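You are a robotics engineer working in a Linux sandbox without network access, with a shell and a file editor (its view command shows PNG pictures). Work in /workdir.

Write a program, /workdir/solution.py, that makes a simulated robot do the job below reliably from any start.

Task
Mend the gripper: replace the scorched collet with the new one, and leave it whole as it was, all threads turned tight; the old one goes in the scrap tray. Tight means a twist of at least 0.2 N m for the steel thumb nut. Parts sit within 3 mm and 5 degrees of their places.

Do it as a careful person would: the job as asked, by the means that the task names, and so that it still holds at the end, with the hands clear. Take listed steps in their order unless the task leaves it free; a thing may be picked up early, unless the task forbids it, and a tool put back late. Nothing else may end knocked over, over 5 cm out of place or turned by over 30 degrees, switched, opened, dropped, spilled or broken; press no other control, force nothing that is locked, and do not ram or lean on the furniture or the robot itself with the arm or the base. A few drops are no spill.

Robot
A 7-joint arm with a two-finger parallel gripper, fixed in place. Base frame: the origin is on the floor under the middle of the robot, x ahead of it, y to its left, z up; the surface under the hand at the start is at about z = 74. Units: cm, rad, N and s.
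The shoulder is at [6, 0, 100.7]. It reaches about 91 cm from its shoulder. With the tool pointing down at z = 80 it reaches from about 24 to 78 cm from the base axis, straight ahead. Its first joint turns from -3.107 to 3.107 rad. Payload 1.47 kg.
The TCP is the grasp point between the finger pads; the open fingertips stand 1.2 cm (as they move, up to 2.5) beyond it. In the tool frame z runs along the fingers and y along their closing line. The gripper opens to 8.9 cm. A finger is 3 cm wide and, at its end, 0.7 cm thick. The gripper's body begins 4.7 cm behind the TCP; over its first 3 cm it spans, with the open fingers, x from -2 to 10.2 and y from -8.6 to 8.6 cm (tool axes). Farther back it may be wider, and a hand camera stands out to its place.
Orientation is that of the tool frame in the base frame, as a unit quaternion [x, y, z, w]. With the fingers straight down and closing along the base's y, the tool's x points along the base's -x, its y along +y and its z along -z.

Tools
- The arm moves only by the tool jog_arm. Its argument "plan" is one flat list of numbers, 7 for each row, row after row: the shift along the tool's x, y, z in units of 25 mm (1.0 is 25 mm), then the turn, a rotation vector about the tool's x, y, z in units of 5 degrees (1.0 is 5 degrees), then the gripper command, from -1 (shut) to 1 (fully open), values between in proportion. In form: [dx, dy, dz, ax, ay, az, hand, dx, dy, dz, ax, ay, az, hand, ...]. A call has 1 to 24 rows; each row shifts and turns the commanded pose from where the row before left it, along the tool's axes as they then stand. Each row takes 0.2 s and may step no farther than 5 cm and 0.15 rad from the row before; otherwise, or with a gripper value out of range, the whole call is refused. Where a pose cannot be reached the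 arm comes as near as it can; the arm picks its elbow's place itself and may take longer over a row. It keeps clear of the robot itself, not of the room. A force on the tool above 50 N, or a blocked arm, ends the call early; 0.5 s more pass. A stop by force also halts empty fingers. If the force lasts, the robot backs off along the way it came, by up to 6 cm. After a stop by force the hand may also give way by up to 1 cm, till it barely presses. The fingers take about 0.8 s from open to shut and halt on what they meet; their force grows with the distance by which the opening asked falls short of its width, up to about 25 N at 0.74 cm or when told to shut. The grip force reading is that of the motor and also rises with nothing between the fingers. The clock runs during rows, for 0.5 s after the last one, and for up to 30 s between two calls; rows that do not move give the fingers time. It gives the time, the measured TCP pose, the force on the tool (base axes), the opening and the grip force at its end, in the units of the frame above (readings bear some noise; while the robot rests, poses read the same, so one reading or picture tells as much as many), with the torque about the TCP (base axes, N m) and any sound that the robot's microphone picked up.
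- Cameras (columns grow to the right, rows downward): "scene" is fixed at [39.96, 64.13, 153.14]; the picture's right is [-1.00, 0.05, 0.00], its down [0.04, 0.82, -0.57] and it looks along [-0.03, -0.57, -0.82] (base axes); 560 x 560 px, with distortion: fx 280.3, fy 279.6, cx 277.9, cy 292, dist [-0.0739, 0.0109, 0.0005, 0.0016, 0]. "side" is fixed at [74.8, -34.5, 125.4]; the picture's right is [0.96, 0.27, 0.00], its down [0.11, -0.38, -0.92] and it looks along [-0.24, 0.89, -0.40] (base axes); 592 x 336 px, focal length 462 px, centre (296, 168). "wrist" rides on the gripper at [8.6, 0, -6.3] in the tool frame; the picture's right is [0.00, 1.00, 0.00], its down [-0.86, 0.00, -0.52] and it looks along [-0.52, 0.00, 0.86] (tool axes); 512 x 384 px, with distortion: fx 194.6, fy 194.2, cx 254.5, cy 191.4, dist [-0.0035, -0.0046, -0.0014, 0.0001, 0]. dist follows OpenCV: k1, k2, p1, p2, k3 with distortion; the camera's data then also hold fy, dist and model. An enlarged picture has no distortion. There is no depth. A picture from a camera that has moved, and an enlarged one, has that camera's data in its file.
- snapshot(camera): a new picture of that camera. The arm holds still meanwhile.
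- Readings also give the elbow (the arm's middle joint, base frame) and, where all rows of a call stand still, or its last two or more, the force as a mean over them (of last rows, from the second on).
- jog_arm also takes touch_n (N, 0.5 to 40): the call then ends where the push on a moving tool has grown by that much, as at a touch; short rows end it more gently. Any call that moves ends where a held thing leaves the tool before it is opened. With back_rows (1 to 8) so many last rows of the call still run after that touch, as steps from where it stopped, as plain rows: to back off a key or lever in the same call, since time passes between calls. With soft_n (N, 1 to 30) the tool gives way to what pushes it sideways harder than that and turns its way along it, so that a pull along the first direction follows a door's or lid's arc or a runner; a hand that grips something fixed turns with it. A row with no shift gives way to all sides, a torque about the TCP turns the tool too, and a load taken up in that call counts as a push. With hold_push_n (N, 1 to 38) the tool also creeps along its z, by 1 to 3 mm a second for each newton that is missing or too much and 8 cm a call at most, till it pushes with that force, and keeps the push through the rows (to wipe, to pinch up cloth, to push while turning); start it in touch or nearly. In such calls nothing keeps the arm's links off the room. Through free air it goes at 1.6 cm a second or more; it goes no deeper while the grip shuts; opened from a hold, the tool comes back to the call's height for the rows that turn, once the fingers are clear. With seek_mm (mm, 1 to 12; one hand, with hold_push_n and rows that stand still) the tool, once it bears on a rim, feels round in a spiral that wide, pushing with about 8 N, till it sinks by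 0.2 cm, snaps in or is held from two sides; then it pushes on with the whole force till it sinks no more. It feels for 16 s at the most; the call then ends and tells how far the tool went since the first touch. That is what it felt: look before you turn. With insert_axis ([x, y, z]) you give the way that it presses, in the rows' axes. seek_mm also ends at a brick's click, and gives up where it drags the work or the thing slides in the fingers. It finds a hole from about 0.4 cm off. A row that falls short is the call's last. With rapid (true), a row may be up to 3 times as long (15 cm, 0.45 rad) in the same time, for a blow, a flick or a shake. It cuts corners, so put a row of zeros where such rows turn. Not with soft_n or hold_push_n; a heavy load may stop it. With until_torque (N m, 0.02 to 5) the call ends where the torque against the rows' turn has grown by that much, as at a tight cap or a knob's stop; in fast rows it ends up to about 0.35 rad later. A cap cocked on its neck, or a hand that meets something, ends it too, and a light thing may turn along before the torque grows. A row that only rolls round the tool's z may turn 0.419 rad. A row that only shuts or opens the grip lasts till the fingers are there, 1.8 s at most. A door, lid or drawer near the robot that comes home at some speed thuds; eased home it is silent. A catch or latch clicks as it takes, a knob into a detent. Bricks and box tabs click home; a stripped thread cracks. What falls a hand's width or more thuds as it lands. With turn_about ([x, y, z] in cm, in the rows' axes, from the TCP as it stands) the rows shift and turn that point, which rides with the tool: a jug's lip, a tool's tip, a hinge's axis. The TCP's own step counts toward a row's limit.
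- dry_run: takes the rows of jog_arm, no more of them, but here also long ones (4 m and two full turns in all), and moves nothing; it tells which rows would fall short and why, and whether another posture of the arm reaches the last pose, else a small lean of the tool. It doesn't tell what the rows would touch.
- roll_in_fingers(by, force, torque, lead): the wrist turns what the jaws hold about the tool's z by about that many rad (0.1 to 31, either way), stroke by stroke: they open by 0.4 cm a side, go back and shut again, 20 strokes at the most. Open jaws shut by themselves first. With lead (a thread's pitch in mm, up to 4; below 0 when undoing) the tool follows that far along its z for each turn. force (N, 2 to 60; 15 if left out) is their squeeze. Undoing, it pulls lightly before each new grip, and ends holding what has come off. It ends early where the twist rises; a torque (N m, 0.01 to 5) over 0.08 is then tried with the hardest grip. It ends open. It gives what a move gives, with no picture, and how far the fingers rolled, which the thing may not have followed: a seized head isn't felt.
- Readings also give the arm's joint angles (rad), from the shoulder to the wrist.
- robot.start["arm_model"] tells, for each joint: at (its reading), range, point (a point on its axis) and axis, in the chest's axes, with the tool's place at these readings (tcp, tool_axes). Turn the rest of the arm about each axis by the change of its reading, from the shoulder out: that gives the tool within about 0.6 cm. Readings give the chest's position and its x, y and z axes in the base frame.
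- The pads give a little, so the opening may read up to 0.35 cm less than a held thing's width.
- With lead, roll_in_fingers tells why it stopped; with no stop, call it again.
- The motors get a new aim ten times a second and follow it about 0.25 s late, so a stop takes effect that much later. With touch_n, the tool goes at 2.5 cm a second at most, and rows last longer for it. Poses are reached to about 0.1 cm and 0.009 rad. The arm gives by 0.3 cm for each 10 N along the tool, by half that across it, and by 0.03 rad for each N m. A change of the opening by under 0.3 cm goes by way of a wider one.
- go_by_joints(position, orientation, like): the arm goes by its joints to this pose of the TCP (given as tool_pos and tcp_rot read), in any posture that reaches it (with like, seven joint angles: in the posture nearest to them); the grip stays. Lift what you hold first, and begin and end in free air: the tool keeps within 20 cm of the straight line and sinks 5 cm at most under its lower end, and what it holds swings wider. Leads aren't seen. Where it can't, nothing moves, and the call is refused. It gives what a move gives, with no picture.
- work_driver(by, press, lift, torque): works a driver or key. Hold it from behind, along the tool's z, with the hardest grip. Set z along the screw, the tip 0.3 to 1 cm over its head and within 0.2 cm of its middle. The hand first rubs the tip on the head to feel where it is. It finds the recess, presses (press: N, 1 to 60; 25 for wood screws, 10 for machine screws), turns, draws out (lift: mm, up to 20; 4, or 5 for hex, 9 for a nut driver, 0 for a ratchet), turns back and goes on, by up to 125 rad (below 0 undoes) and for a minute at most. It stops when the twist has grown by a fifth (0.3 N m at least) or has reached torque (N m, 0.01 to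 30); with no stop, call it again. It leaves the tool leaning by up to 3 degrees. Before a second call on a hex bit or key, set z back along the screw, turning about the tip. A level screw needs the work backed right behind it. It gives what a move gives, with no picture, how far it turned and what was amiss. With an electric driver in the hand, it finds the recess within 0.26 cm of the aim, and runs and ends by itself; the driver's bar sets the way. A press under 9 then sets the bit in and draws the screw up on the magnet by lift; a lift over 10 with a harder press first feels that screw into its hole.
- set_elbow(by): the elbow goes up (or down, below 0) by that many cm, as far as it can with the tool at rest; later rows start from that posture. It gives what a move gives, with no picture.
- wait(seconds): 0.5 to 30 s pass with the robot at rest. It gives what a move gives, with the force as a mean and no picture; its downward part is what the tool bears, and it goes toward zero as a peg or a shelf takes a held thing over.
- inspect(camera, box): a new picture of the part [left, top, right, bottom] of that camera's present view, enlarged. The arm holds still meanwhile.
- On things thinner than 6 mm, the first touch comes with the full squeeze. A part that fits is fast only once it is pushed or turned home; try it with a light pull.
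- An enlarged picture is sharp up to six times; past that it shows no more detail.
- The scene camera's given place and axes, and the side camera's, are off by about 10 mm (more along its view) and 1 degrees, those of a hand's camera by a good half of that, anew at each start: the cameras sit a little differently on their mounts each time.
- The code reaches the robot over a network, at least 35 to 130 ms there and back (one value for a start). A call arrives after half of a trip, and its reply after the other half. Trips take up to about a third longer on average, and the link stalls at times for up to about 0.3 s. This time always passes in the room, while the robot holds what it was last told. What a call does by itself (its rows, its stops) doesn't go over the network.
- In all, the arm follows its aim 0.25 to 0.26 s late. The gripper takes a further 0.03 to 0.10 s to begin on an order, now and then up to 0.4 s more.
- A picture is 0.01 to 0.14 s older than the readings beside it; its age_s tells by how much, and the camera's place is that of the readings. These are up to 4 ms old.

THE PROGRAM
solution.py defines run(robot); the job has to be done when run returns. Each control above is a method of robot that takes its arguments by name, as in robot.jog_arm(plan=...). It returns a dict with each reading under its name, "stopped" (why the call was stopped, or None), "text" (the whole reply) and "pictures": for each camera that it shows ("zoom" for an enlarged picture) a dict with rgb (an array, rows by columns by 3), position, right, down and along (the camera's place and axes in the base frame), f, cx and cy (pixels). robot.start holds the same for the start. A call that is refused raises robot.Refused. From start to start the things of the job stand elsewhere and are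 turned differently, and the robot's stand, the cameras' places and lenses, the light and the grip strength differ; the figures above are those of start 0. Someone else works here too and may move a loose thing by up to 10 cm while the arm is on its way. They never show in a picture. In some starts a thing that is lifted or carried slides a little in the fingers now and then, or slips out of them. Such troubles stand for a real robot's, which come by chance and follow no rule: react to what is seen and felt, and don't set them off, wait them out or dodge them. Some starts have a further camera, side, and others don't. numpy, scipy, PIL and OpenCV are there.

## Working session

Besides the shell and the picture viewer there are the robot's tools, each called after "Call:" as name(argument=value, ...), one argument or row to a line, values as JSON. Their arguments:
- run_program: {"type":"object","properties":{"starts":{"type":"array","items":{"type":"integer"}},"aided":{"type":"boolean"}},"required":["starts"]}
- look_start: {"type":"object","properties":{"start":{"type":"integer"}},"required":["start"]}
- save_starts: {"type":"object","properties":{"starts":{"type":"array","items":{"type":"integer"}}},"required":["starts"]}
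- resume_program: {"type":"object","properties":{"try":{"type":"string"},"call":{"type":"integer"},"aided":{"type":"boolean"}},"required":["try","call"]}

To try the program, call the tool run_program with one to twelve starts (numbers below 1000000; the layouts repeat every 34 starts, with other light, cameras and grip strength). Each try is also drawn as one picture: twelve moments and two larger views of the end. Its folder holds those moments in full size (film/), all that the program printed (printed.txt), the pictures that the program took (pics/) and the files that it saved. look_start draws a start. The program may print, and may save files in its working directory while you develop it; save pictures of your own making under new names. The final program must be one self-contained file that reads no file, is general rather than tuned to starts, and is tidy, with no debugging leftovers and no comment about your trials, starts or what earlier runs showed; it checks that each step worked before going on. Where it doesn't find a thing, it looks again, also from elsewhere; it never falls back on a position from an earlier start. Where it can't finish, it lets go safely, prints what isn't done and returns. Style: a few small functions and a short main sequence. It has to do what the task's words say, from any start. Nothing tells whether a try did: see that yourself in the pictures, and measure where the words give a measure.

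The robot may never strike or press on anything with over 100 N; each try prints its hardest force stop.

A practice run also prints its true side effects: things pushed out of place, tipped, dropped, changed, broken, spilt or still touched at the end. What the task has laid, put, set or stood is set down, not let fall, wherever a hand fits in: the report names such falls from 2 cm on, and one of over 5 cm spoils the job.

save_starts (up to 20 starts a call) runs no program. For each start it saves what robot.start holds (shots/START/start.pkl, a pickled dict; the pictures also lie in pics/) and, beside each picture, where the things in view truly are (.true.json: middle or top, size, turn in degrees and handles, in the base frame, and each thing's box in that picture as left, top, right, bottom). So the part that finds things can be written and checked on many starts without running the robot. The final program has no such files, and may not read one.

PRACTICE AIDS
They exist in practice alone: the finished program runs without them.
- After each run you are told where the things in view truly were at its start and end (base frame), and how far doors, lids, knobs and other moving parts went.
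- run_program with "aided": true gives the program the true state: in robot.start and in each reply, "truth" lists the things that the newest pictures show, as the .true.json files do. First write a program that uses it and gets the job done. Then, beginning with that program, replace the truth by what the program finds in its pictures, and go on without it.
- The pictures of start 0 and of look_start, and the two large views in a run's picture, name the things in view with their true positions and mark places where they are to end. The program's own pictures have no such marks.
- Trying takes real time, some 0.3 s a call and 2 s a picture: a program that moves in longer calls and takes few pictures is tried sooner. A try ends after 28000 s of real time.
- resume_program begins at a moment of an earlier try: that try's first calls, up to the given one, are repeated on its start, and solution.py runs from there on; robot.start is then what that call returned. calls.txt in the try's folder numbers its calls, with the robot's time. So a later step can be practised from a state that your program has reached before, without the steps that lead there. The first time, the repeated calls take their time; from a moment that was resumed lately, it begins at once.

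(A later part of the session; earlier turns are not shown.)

```bash
cd /workdir; cat src/a_geo.py src/b_see.py
```

```text
"""Replaces the scorched collet of a cell gripper. Lengths are in cm, angles in rad.

Poses are 4x4 matrices in the base frame. A part's frame lies in the middle of its top face, z up, x along it.
"""
from contextlib import suppress
from dataclasses import dataclass, replace
from functools import cache
from itertools import product
from operator import itemgetter

import cv2
import numpy as np
from numpy.linalg import inv, norm
from scipy.spatial.transform import Rotation


class Trouble(Exception):
    """A step can't be done."""


class Missed(Trouble):
    """A part isn't in the fingers as it should be, and has to be taken anew."""


# ---------------------------------------------------------------- geometry

def pose(x=0., y=0., z=0., yaw=0., pitch=0., roll=0.):
    result = np.eye(4)
    result[:3, :3] = Rotation.from_euler('ZYX', [yaw, pitch, roll]).as_matrix()
    result[:3, 3] = x, y, z
    return result


def apply(frame, points):
    return points @ frame[:3, :3].T + frame[:3, 3]


def raised(frame, by):
    return pose(z=by) @ frame


def at_height(frame, z):
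    return raised(frame, z - frame[2, 3])


def turned_to(frame, yaw):
    """A level frame at the same point."""
    return pose(*frame[:3, 3], yaw)


def heading(frame):
    return np.arctan2(frame[1, 0], frame[0, 0])


def apart(a, b):
    """The distance between two poses, seen from above."""
    return norm(a[:2, 3] - b[:2, 3])


def wrap(angle):
    return (angle + np.pi) % (2 * np.pi) - np.pi


def beside(points, top, size):
    """How far points are beside a box, seen from above."""
    return (abs(apply(inv(top), points)[..., :2]) - np.array(size[:2]) / 2).max(-1)


def gap(points, top, size):
    """How far points are beside or above a box."""
    return np.maximum(beside(points, top, size), points[:, 2] - top[2, 3])


def ring(radius, x=0., z=0., hole=False):
    """A round rim, as rows of (point, outward normal)."""
    angles = np.linspace(0, 2 * np.pi, 36, endpoint=False)
    out = np.c_[np.cos(angles), np.sin(angles), 0 * angles]
    return np.stack([out * radius + [x, 0, z], -out if hole else out], 1)


def oblong(length, width, x=0., step=0.4):
    """A rectangular rim, as rows of (point, outward normal)."""
    rows = []
    for side in (-1, 1):
        rows += [[(x + s, side * width / 2, 0), (0, side, 0)] for s in np.arange((step - length) / 2, length / 2, step)]
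        rows += [[(x + side * length / 2, s, 0), (side, 0, 0)] for s in np.arange((step - width) / 2, width / 2, step)]
    return np.array(rows)


def barrel(length, width, x=0.):
    """The edges of a cylinder on its side, as they are seen from above."""
    rims = oblong(length, width, x, 0.15)
    rims[:, 0, 2] = np.sqrt(np.maximum(width ** 2 / 4 - rims[:, 0, 1] ** 2, 0))
    return rims


# ---------------------------------------------------------------- the things of the job

@dataclass(eq=False)
class Kind:
    """A sort of part, standing or lying in one way. A part on its side has its frame on its axis, x toward its top."""
    name: str
    size: tuple              # length, width, height of the frame over the ground
    rims: np.ndarray         # edges of the top face
    face: np.ndarray         # points that show its colour
    colour: str
    grip: float = 0.15       # height of the fingertips over the ground when it is gripped
    wall: float = 0.         # depth of the side walls that can't be told from the top face
    righted: 'Kind' = None   # if it has fallen over: what a quarter turn makes of it
    par: float = 1.          # how well it must match to be believed, against other parts

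    @property
    def round(self):
        return self.size[0] == self.size[1]

    @property
    def small(self):
        return self.size[0] < 5

    @property
    def shape(self):
        return replace(self, colour='any')


@dataclass(eq=False)
class Part:
    kind: Kind
    place: np.ndarray           # where it was last seen or put
    home: np.ndarray = None     # its place in the gripper that is mended
    spot: np.ndarray = None     # where it may wait on the bench


BENCH = 74.
PINS, STUDS = (-5.4, -1.8, 1.8, 5.4), (-8.8, 8.8)                  # along the gripper
KEEPER_TOP, PIN_TOP, COLLET_TOP, STUD_TOP = 7., 7.3, 9.8, 11.1     # over the bench
LEAD, THREAD = 0.1, 0.6                                            # a nut's travel in one turn, and in all
TRAY_FLOOR = 0.4
TIGHT = 0.22                                                       # N m; 0.2 is asked for
FIXTURE_BOXES = [(pose(z=1), (23, 10.4)), (pose(z=5.8), (20.5, 4.8)), (pose(z=COLLET_TOP), (13.4, 2.6)),
                 *((pose(x, 0, STUD_TOP), (0.6, 0.6)) for x in STUDS)]
AIR_FITTINGS = pose(-7.25, -3, 5.1), (3.4, 1.3)
TRAY_BOXES = [(pose(z=TRAY_FLOOR - 3), (13, 10)), *((pose(6.3 * side), (0.4, 10)) for side in (-1, 1)),
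              *((pose(0, 4.8 * side), (13, 0.4)) for side in (-1, 1))]
PLATE_RIMS = np.vstack([oblong(20.5, 4.8)] + [ring(1.5, x, hole=True) for x in PINS])
COLLET_RIMS = np.vstack([ring(1.19), ring(0.93, hole=True)])
NUT_RIMS = np.vstack([ring(1.32), ring(0.34, hole=True)])

NUT = Kind('thumb nut', (2.7, 2.7, 1.45), NUT_RIMS, ring(0.85), 'light', 0.25)
SPACER = Kind('spacer', (1.6, 1.6, 2.), np.vstack([ring(0.76), ring(0.435, hole=True)]), ring(0.6), 'light', 0.3)
STRIPPER = Kind('stripper plate', (20.5, 4.8, 0.8), PLATE_RIMS, oblong(16, 3.9), 'dark', 0.1, 0.8, par=1.1)
KEEPER = Kind('keeper plate', (20.5, 4.8, 0.8), PLATE_RIMS, oblong(16, 3.9), 'light', 0.1, 0.8, par=1.1)
NEW_COLLET = Kind('new collet', (2.6, 2.6, 4.), COLLET_RIMS, ring(1.06), 'yellow', 1.3)
OLD_COLLET = Kind('scorched collet', (2.6, 2.6, 4.), COLLET_RIMS, ring(1.06), 'brown', 1.3)
TRAY = Kind('scrap tray', (13., 10., 3.), oblong(13, 10), oblong(10, 7), 'red')
COLLET_ROW = Kind('row of collets', (20.5, 4.8, COLLET_TOP),
                  np.vstack([ring(r, x) for x in PINS for r in (1.19, 0.93)]),
                  np.vstack([ring(1.06, x) for x in PINS]), 'yellow')

KNURL = np.array([[(x, 1.35 * np.sin(angle), 1.35 * np.cos(angle)), (0, 1, 0)]
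                  for x, angle in product(np.linspace(-0.15, 0.5, 4), np.linspace(-0.9, 0.9, 14))])
NECK = np.array([[(-0.58, y, 0.65), (0, 0, 1)] for y in np.linspace(-0.4, 0.4, 9)])
LYING_COLLET_RIMS = np.vstack([barrel(4, 2.6), barrel(0.4, 3.3, -1.8)]) @ pose(pitch=-0.1)[:3, :3]
NUT_ON_EDGE = Kind(NUT.name, (1.45, 2.7, 1.35), np.vstack([barrel(1.1, 2.7, 0.175), KNURL]), NECK, 'light',
                   righted=NUT, par=0.68)
FALLEN = [NUT_ON_EDGE,
          Kind(NUT.name, NUT.size, np.vstack([ring(1.32, z=-0.45), ring(0.72)]), ring(0.55), 'light', 0.1,
               righted=NUT_ON_EDGE),
          Kind(SPACER.name, (2., 1.6, 0.8), barrel(2, 1.6), oblong(1.4, 1), 'light', righted=SPACER),
          *(Kind(kind.name, (4., 2.6, 1.45), LYING_COLLET_RIMS, oblong(3, 1.6), kind.colour, righted=kind, par=0.9)
            for kind in (NEW_COLLET, OLD_COLLET))]

# ---------------------------------------------------------------- seeing

class View:
    """A picture of the hand camera, with the pose of the tool and that of the camera on the tool."""

    def __init__(self, picture, tool, mount):
        self.image = cv2.GaussianBlur(picture['rgb'].astype(np.float32), (0, 0), 0.8)
        self.focus, self.centre = picture['f'], np.array([picture['cx'], picture['cy']])
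        self.tool, self.mount = tool, mount
        shades = np.log(self.image[::8, ::8].reshape(-1, 3) + 8)
        green = shades[:, 1] - shades[:, 0]
        self.bench = np.median(shades[green >= np.percentile(green, 60)], axis=0)

    @property
    def camera(self):
        return self.tool @ self.mount

    def pixels(self, points):
        """Projects points that are given in the camera's frame."""
        return self.focus * points[..., :2] / np.maximum(points[..., 2:], 0.1) + self.centre

    def sample(self, pixels):
        pixels = pixels.astype(np.float32)
        return cv2.remap(self.image, pixels[..., 0], pixels[..., 1], cv2.INTER_CUBIC, borderMode=cv2.BORDER_REPLICATE)

    def shades(self, pixels):
        """Log colours against the bench's."""
        return np.log(np.maximum(self.sample(pixels), 0) + 8) - self.bench

    def shows(self, pixels):
        return ((pixels > 2) & (pixels < np.array(self.image.shape[1::-1]) - 3)).all(-1)

    def flat(self, plane, cells, step):
        """The picture laid on a plane (rows go with y), and where it covers it."""
        x, y = np.meshgrid(*[np.arange(-n, n + 1) * step for n in cells])
        pixels = self.pixels(apply(inv(self.camera) @ plane, np.dstack([x, y, 0 * x])))
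        return self.shades(pixels), self.shows(pixels)

    def edges(self, frame, rims, reach):
        """The picture's edges within reach (px) of the rims of a thing whose frame the camera sees so."""
        points = apply(frame, rims[:, 0])
        at = self.pixels(points)
        along = self.pixels(points + 0.01 * np.cross(rims[:, 1], [0, 0, 1]) @ frame[:3, :3].T) - at
        across = along[:, ::-1] * [1, -1] / (norm(along, axis=1, keepdims=True) + 1e-12)
        steps = np.arange(-reach - 1, reach + 1.1, 0.5)
        profile = np.log(np.maximum(self.sample(at[:, None] + steps[:, None] * across[:, None]), 0) + 40)
        slope = norm(profile[:, 2:] - profile[:, :-2], axis=2)
        left, mid, right, steps = slope[:, :-2], slope[:, 1:-1], slope[:, 2:], steps[2:-2]
        merit = ((mid > left) & (mid >= right)) * np.sqrt(mid) * np.exp(-0.5 * (steps / reach) ** 2)
        best = np.arange(len(at)), merit.argmax(1)
        offset = steps[best[1]] + 0.25 * (left - right)[best] / np.minimum((left - 2 * mid + right)[best], -1e-6)
        weight = np.clip(mid[best] / 0.06, 0, 1) * (merit[best] > 0) * self.shows(at)
        return at + np.clip(offset, -reach, reach)[:, None] * across, across, weight


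def colours(flat, covered):
    """The colour classes of a flat picture."""
    red, green, blue = np.moveaxis(flat, 2, 0)
    red, blue, light = red - green, blue - green, (red + green + blue) / 3
    vivid = (blue < -0.3) | (red > 0.35)
    return {'bench': covered & (np.hypot(red, blue) < 0.05) & (abs(light) < 0.45),
            'yellow': (blue < -0.3) & (red < -blue) & (green > -0.8),
            'brown': (red > 0.22) & (blue < 0) & (blue > -1.3 * red) & (light < -0.15),
            'red': (red > 0.35) & (blue > -0.15),
            'any': covered, 'dark': light < -0.3, 'light': ~vivid & (red > 0.06) & (light > -0.5)}


def stencil(points, values, step):
    """A filter kernel that averages the values at these points."""
    cells = np.round(points / step).astype(int)
    half = abs(cells).max(0)
    kernel = np.zeros(2 * half[::-1] + 1, np.float32)
    np.add.at(kernel, (cells[:, 1] + half[1], cells[:, 0] + half[0]), values / len(points))
    return kernel


def match(view, kind, plane, spread, yaws=(0.,), step=0.1, count=6):
    """The places of a plane, within spread (x, y) of its middle, most like the kind's top face: (score, pose)."""
    inner = np.ceil(np.array(spread) / step).astype(int)
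    margin = int(norm(kind.rims[:, 0], axis=1).max() / step) + 3
    flat, covered = view.flat(plane, inner + margin, step)
    if not covered.any():
        return []
    slope = cv2.Sobel(flat, -1, 1, 0) + 1j * cv2.Sobel(flat, -1, 0, 1)
    field = (slope ** 2).sum(2) / ((abs(slope) ** 2).sum(2) + 0.1) * covered
    tint = colours(flat, covered)[kind.colour].astype(np.float32)
    eye = (inv(plane) @ view.camera)[:3, 3]
    best, turn = np.full((2, *2 * inner[::-1] + 1), -1.)
    for yaw in yaws:
        rims, face = (apply(pose(yaw=yaw), rows) for rows in (kind.rims, kind.face))
        for rows in (rims, face):
            rows[:, 0] -= rows[:, 0, 2:] * eye / eye[2]
        normal = (rims[:, 1, 0] + 1j * rims[:, 1, 1]) ** 2
        score = sum(cv2.filter2D(part(field), -1, stencil(rims[:, 0, :2], part(normal), step))
                    for part in (np.real, np.imag))
        score *= np.minimum(cv2.filter2D(tint, -1, stencil(face[:, 0, :2], 1.6, step)), 1)
        score = score[margin:-margin, margin:-margin] / kind.par
        best, turn = np.maximum(best, score), np.where(score > best, yaw, turn)
    found = []
    for _ in range(count):
        row, column = np.unravel_index(best.argmax(), best.shape)
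        shift = (np.array([column, row]) - inner) * step
        found.append((best[row, column], plane @ pose(*shift, yaw=turn[row, column])))
        cv2.circle(best, (int(column), int(row)), int(kind.size[1] / 2 / step), -1., -1)
    return found


def fit(views, rims, frames, spread, reaches, first=None):
    """The values x, each about within its spread, with which rims seen at frames(x) lie on the views' edges.

    The edges are first sought at the frames `first`, if given. Also gives the share of the rims that were seen.
    """
    def project(values):
        return np.vstack([view.pixels(apply(frame, rims[:, 0])) for view, frame in zip(views, frames(values * spread))])

    x, unit = np.zeros(len(spread)), np.eye(len(spread))
    for reach in reaches:
        found = [view.edges(frame, rims, reach) for view, frame in zip(views, first or frames(x * spread))]
        (edge, across, weight), first = map(np.concatenate, zip(*found)), None
        at = project(x)
        miss = ((at - edge) * across).sum(1)
        slopes = np.stack([((project(x + 1e-3 * row) - at) * across).sum(1) * 1e3 for row in unit], 1)
        trust = weight
        for _ in range(8):
            change = -np.linalg.solve(slopes.T @ (slopes * trust[:, None]) + unit, slopes.T @ (trust * miss) + x)
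            left = miss + slopes @ change
            trust = weight / (1 + (4 * left / reach) ** 2)
        x += change
    return x * spread, np.mean(weight * (abs(left) < 2))


def refine(view, kind, guess, spread):
    """Fits a part's pose, which may differ from the guess by the spread (x, y, z, yaw, pitch, roll)."""
    seen = inv(view.camera) @ guess
    rims = kind.rims.copy()
    rims[((inv(seen)[:3, 3] - rims[:, 0]) * rims[:, 1]).sum(1) > 0, 0, 2] -= kind.wall
    x, share = fit([view], rims, lambda values: [seen @ pose(*values)], np.array(spread), (5, 3, 2, 2))
    return guess @ pose(*x), share


def tint(view, kind, place):
    """The share of a part's top face that has its colour."""
    pixels = view.pixels(apply(inv(view.camera) @ place, kind.face[None, :, 0]))
    return colours(view.shades(pixels), view.shows(pixels))[kind.colour].mean()


def candidates(view, kind, plane, spread, turn=np.pi / 2):
    """Places of a level plane, within spread of its middle, that look like the kind's top face: (score, pose)."""
    turn = np.pi if kind.righted else turn
    yaws = [0.] if kind.round else np.arange(-turn, turn, min(0.13, 0.5 / kind.size[0]))
    return match(view, kind, plane, (spread, spread), yaws, 0.1 if kind.small else 0.2)


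def recognise(view, kind, guess, spread=2.):
    """What is most like a part near the guess: (score, pose). The pose of an upright part is exact."""
    found = [one for one in candidates(view, kind, guess, spread, 0.1)[:2] if one[0] > 0]
    if not kind.righted:
        places = [refine(view, kind, place, [0.3, 0.3, 0.02, 0 if kind.round else 0.03, 0, 0])[0] for _, place in found]
        found = [one for place in places for one in match(view, kind, place, (0, 0), count=1)]
    return max(found, key=itemgetter(0), default=(0, guess))


def measure(view, kind, guess):
    """The pose of a part between the fingers. Its depth in the picture is trusted only if it has slid."""
    planes = [guess @ pose(z=z, pitch=pitch) for z, pitch in product(np.linspace(-.8, .8, 5), np.linspace(-.2, .2, 5))]
    best = max((match(view, kind, plane, (1.2, 0.2), step=0.05 if kind.round else 0.1, count=1)[0]
                for plane in planes), key=itemgetter(0))[1]
    free, seen = refine(view, kind, best, [0.3, 0.1, 0.3, 0.003, 0.1, 0.003])
    near, seen_near = refine(view, kind, guess, [0.05, 0.05, 0.002, 0.003, 0.001, 0.001])
    return free if seen > max(0.5, seen_near) and norm((free - guess)[:3, 3]) > 0.25 else near
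```

```bash
cd /workdir; cat src/c_arm.py src/d_site.py
```

```text
# ---------------------------------------------------------------- moving

SHOULDER = np.array([6., 0., 100.7])
DOWN = pose(roll=np.pi)
LOOK = -0.54            # the tool's pitch at which the hand camera looks straight down
SWING = 2.4             # how far the wrist may turn either way
OPEN, EMPTY = 8.87, 0.8  # the widest opening, and one at which no part can be in the fingers
SAFE_Z, HIGH_Z = BENCH + 16, BENCH + 30


def polar(tool):
    """A tool pose as (azimuth, radius, z, yaw against the azimuth, pitch, roll)."""
    x, y, _ = tool[:3, 3] - SHOULDER
    yaw, pitch, roll = Rotation.from_matrix((tool @ DOWN)[:3, :3]).as_euler('ZYX')
    return np.array([np.arctan2(y, x), np.hypot(x, y), tool[2, 3], wrap(yaw - np.arctan2(y, x)), pitch, roll])


def tool_at(azimuth, radius, z, yaw=0., pitch=0., roll=0.):
    return pose(*SHOULDER[:2], z, azimuth) @ pose(radius, 0, 0, yaw, pitch, roll) @ DOWN


def reach_left(tool):
    """How much farther the arm could stretch at this pose."""
    wrist = apply(tool, np.array([0, 0, -24.7])) - SHOULDER
    along = wrist @ tool[:3, 2]
    return 64.9 - np.hypot(along, np.sqrt(wrist @ wrist - along ** 2) - 7.6)


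def within_reach(tool):
    """A pose, drawn in if need be: an arm that is stretched right out may fold its elbow the wrong way."""
    while reach_left(tool) < 0.4:
        tool = tool_at(*polar(tool) - [0, 0.1, 0, 0, 0, 0])
    return tool


def fingertip(opening):
    """How far the fingertips stand beyond the TCP."""
    return np.sqrt(5.5 ** 2 - (opening / 2 - 0.89) ** 2) - 3


@cache
def hand_outline(opening):
    """Points on the underside of the hand: fingers, linkage, camera and wrist."""
    tip = fingertip(opening)
    fingers = [(x, side * (opening / 2 + outer * (0.7 + up / 2)), tip - up)
               for x, side, outer, up in product(np.linspace(-1.5, 1.5, 5), (-1, 1), (0, 1), (0, 1.2, 2.4, 3.6))]
    linkage = product((-2, 2), np.linspace(-8.6, 8.6, 9), [-4.7])
    camera = product(np.linspace(4, 10.2, 4), (-2, 2), (-4.7, -7.7))
    return np.array([*fingers, *linkage, *camera, *np.vstack([ring(5.5, z=z)[::3, 0] for z in (-9, -16, -23)])])


class Arm:
    """Moves the tool, and takes the hand camera's pictures. `tool` is the measured pose, `aim` the commanded one."""

    def __init__(self, robot):
        self.robot, self.opening, self.lens = robot, OPEN, robot.start['pictures']['wrist']
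        self.note(robot.start)
        camera = np.eye(4)
        camera[:3] = np.transpose([self.lens[key] for key in ('right', 'down', 'along', 'position')])
        self.mount = inv(self.tool) @ camera

    @property
    def z(self):
        return self.tool[2, 3]

    def note(self, reply, aim=None):
        self.tool = pose(*reply['tool_pos'])
        self.tool[:3, :3] = Rotation.from_quat(reply['tcp_rot']).as_matrix()
        self.aim = self.tool if aim is None or reply['stopped'] or norm(aim - self.tool) > 1.5 else aim
        self.width, self.force = reply['gripper_width'], np.array(reply['contact_force'])
        self.wound_up = abs(reply['joint angles'][2]) > 0.7 or abs(reply['joint angles'][4]) > 1.3
        if self.opening == 0 and (self.width < EMPTY or 'left the tool' in str(reply['stopped'])):
            raise Missed('the fingers are empty')

    def follow(self, path, **stops):
        """Goes through a list of poses. False if a touch or a twist ended that early."""
        path = [within_reach(tool) for tool in path]
        for first in range(0, len(path), 24):
            poses = path[first:first + 24]
            steps = [inv(a) @ b for a, b in zip([path[first - 1] if first else self.aim] + poses, poses)]
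            rows = [[*step[:3, 3] / 2.5, *Rotation.from_matrix(step[:3, :3]).as_rotvec(degrees=True) / 5,
                     2 * self.opening / OPEN - 1] for step in steps]
            reply = self.robot.jog_arm(plan=np.ravel(rows).round(5).tolist(), **stops)
            self.note(reply, poses[-1])
            if reply['stopped'] and not stops:
                raise Trouble(reply['stopped'])
            if reply['stopped']:
                return False
            if self.aim is self.tool:
                raise Missed("the arm doesn't get there")
        return True

    def path(self, goal, step):
        """Poses from here to a goal, round the robot's own column."""
        start = polar(self.aim)
        way = polar(goal) - start
        length = norm([way[0] * (start[1] + max(way[1], 0)), way[1], way[2]])
        count = int(max(length / step, norm([way[0] + way[3], way[4], way[5]]) / 0.12)) + 1
        return [tool_at(*start + way * k / count) for k in range(1, count + 1)]

    def move(self, goal, step=3.5, rest=1, **stops):
        return self.follow(self.path(goal, step) + [goal] * rest, **stops)

    def rise(self, z, step=3.5):
        self.move(at_height(self.aim, z), step, rest=0)

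    def travel(self, goal, rest=1):
        """Goes up, across and down again, over all that stands on the bench, and arrives in an easy posture."""
        above = at_height(goal, max(goal[2, 3], SAFE_Z))
        if not self.wound_up:
            if self.z < SAFE_Z - 0.5:
                self.rise(SAFE_Z)
            self.move(above, rest=rest)
        if self.wound_up:
            self.unwind(polar(goal)[0])
            self.move(above, rest=rest)
        if goal[2, 3] < SAFE_Z - 0.5 and not self.move(goal, 0.5, rest, touch_n=10):
            raise Missed('something is in the way')

    def settle(self, goal, within=0.04):
        """Goes to a pose in free air, making up by halves for what is measured to be amiss."""
        for _ in range(12):
            amiss = polar(self.tool) - polar(goal)
            there = apart(self.tool, goal) < within and abs(amiss[2]) < 2 * within and abs(amiss[3]) < within / 6
            if there or norm(self.force) > 6:
                return
            if norm(self.aim - goal) < 1e-6:
                self.aim = tool_at(*polar(goal) + amiss / 2)
            self.move(goal)

    def feel(self, z, step=0.2):
        """Goes gently up or down to a height, giving way to rubbing. False if something stands in the way."""
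        for _ in range(8):
            before = self.z
            if self.move(at_height(self.aim, z), step, touch_n=6):
                return True
            if abs(self.z - before) < 0.08:
                break
            if norm(self.force[:2]) > 2:
                self.move(pose(*self.force[:2] * 0.015) @ self.aim, rest=0)
        return False

    def spin(self, goal, rate=0.4, **stops):
        """Centres the upright tool on a goal close by, and turns it to that goal about its own axis."""
        start, end = polar(self.aim), polar(goal)
        count = int(abs(end[3] - start[3]) / rate) + 2
        return self.follow([tool_at(*end[:2], *step) for step in np.linspace(start[2:4], end[2:4], count)], **stops)

    def jaws(self, opening):
        self.opening = opening
        self.follow([self.aim] * 2)

    def unwind(self, azimuth):
        """Goes high over the bench, and there brings the elbow up and the wrist to the middle of its range."""
        start, goal = polar(self.tool), tool_at(azimuth, 52, HIGH_Z)
        with suppress(Missed):
            self.rise(max(self.z, SAFE_Z))
            self.move(tool_at(start[0], min(start[1], 52), max(self.z, HIGH_Z), np.clip(start[3], -2.2, 2.2)))
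        with suppress(self.robot.Refused):
            self.note(self.robot.go_by_joints(position=goal[:3, 3].tolist(), like=[azimuth, .5, 0, 2, 0, 1.5, 0],
                                              orientation=Rotation.from_matrix(goal[:3, :3]).as_quat().tolist()))

    def view(self, place, span):
        """A picture of all within span of a place."""
        seen = (inv(self.tool @ self.mount) @ place)[:3, 3]
        size = np.array(self.lens['rgb'].shape[1::-1])
        half = size * np.clip(self.lens['f'] * span / seen[2] / size[1], 0.1, 0.5)
        middle = np.clip(self.lens['f'] * seen[:2] / seen[2] + size / 2, half, size - half)
        reply = self.robot.inspect(camera='wrist', box=[round(edge) for edge in (*middle - half, *middle + half)])
        return View(reply['pictures']['zoom'], self.tool, self.mount)

    def look(self, place, span, z=SAFE_Z + 1):
        """Takes the camera over a place, or as near as is safe, and takes a picture."""
        azimuth, radius = polar(place)[:2]
        self.travel(tool_at(azimuth, np.clip(radius - 8, 32, 66), z, pitch=LOOK), rest=3)
        return self.view(place, span)


# ---------------------------------------------------------------- the survey

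def sight_fixture(arm, azimuth):
    """A rough frame of the top of the stack, with y away from the robot: seen from afar, then from right over it."""
    row = tool_at(azimuth, 60, BENCH + COLLET_TOP) @ DOWN
    for z, spread in ((HIGH_Z, 28), (HIGH_Z - 6, 6)):
        plane = turned_to(row, polar(row)[0])
        view = arm.look(plane, spread + 11, z)
        score, row = match(view, COLLET_ROW, plane, (spread, spread), np.arange(-np.pi, 0, 0.05), 0.2)[0]
        if score < 0.45:
            raise Missed('there is no row of collets')
    return row


def fit_stack(arm, views, top, sure, first=None):
    """Fits the frame of the stack's top together with the camera's place on the hand."""
    def frames(x):
        return [inv(view.tool @ arm.mount @ pose(*x[:6])) @ top @ pose(*x[6:]) for view in views]

    rims = np.vstack([COLLET_ROW.rims] + [NUT.rims + [[x, 0, NUT.size[2]], [0, 0, 0]] for x in STUDS])
    spread = np.array([0.4, 0.4, 0.8, 0.01, 0.01, 0.01, 1, 1, 1, 0.05])
    change, share = fit(views, rims, frames, spread, (8, 8, 5, 3, 3, 2, 2), first)
    if share < sure:
        raise Missed("the stack doesn't look as it should")
    arm.mount = arm.mount @ pose(*change[:6])
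    return top @ pose(*change[6:])


def calibrate(arm, top):
    """The exact frame of the stack's top, from pictures of many sides and then from close by the nuts."""
    views, first = [], []
    for yaw, pitch, along in ((0, LOOK, 0), (1.6, LOOK, 7), (1.6, 0, -7), (SWING, 0, 0),
                              (-1.6, LOOK, -7), (-1.6, 0, 7), (-SWING, 0, 0)):
        tool = turned_to(top @ pose(along), polar(top)[0] + yaw) @ pose(pitch=pitch) @ DOWN @ pose(-1.5, 0, -12)
        arm.move(tool, rest=4)
        views.append(arm.view(top, 12))
        row = match(views[-1], COLLET_ROW, top, (1.7, 1.7), np.arange(-0.06, 0.061, 0.015), count=1)[0][1]
        first.append(inv(views[-1].camera) @ row)
    top = fit_stack(arm, views, top, 0.75, first)
    for x, yaw in product(STUDS, (-np.pi / 2, np.pi / 2)):
        nut = top @ pose(x, 0, NUT.size[2])
        arm.travel(turned_to(raised(nut, 2.2), polar(nut)[0] + yaw) @ DOWN, rest=4)
        views.append(arm.view(nut, 5))
    return fit_stack(arm, views, top, 0.62)


def find_fixture(arm):
    """The frame of the gripper that is to be mended, on the bench under its middle."""
    mount = arm.mount
    for azimuth in (0.3, 0.9, -0.3, -0.9, 1.4, -1.4, 0.6, 0):
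        arm.mount = mount
        with suppress(Missed):
            arm.unwind(azimuth)
            return raised(calibrate(arm, sight_fixture(arm, azimuth)), -COLLET_TOP)
    raise Trouble("the gripper that is to be mended can't be found")


def find_scorched(arm, fixture):
    """The pin of the one collet that isn't yellow."""
    for along in (0, -5, 5):
        view = arm.look(fixture @ pose(along, 0, COLLET_TOP), 9 + abs(along), HIGH_Z - 8)
        pins = [pin for pin in PINS if tint(view, NEW_COLLET, fixture @ pose(pin, 0, COLLET_TOP)) < 0.5]
        if len(pins) == 1:
            return pins[0]
    raise Trouble("the scorched collet can't be told from the others")


class Bench:
    """A map of the free bench round the fixture."""
    STEP, CELLS = 0.5, np.array([90, 70])

    def __init__(self, views, fixture):
        self.fixture = fixture
        free = np.any([colours(*view.flat(fixture, self.CELLS, self.STEP))['bench'] for view in views], 0)
        self.free = cv2.medianBlur(free.astype(np.uint8), 3)
        disc = cv2.getStructuringElement(cv2.MORPH_ELLIPSE, (31, 31))
        self.bulky = cv2.morphologyEx(1 - self.free, cv2.MORPH_OPEN, disc)
        self.x, self.y = np.meshgrid(*[np.arange(-n, n + 1) * self.STEP for n in self.CELLS])
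        radius = norm(apply(fixture, np.dstack([self.x, self.y, 0 * self.x]))[..., :2] - SHOULDER[:2], axis=2)
        self.handy = (radius > 36) & (radius < 62) & (abs(self.x) < 36)
        self.free[(abs(self.x) < 15) & (self.y > -11)] = 0

    def reserve(self, kind):
        """The roomiest place that is left for a part."""
        room = cv2.distanceTransform(self.free, cv2.DIST_L2, 5) * self.STEP
        room = cv2.erode(room, np.ones((1, int((kind.size[0] - kind.size[1]) / self.STEP) + 1))) * self.handy
        if room.max() < kind.size[1] / 2 + 2:
            raise Trouble(f'there is no room on the bench for the {kind.name}')
        x, y = self.x.flat[room.argmax()], self.y.flat[room.argmax()]
        self.free[(abs(self.x - x) < kind.size[0] / 2) & (abs(self.y - y) < kind.size[1] / 2)] = 0
        return self.fixture @ pose(x, y, kind.size[2])

    def crowding(self, points):
        """The share of the points that lie over something bulky."""
        cells = apply(inv(self.fixture), points)[:, :2] / self.STEP + self.CELLS
        column, row = np.clip(cells, 0, 2 * self.CELLS).astype(int).T
        return self.bulky[row, column].mean()
```

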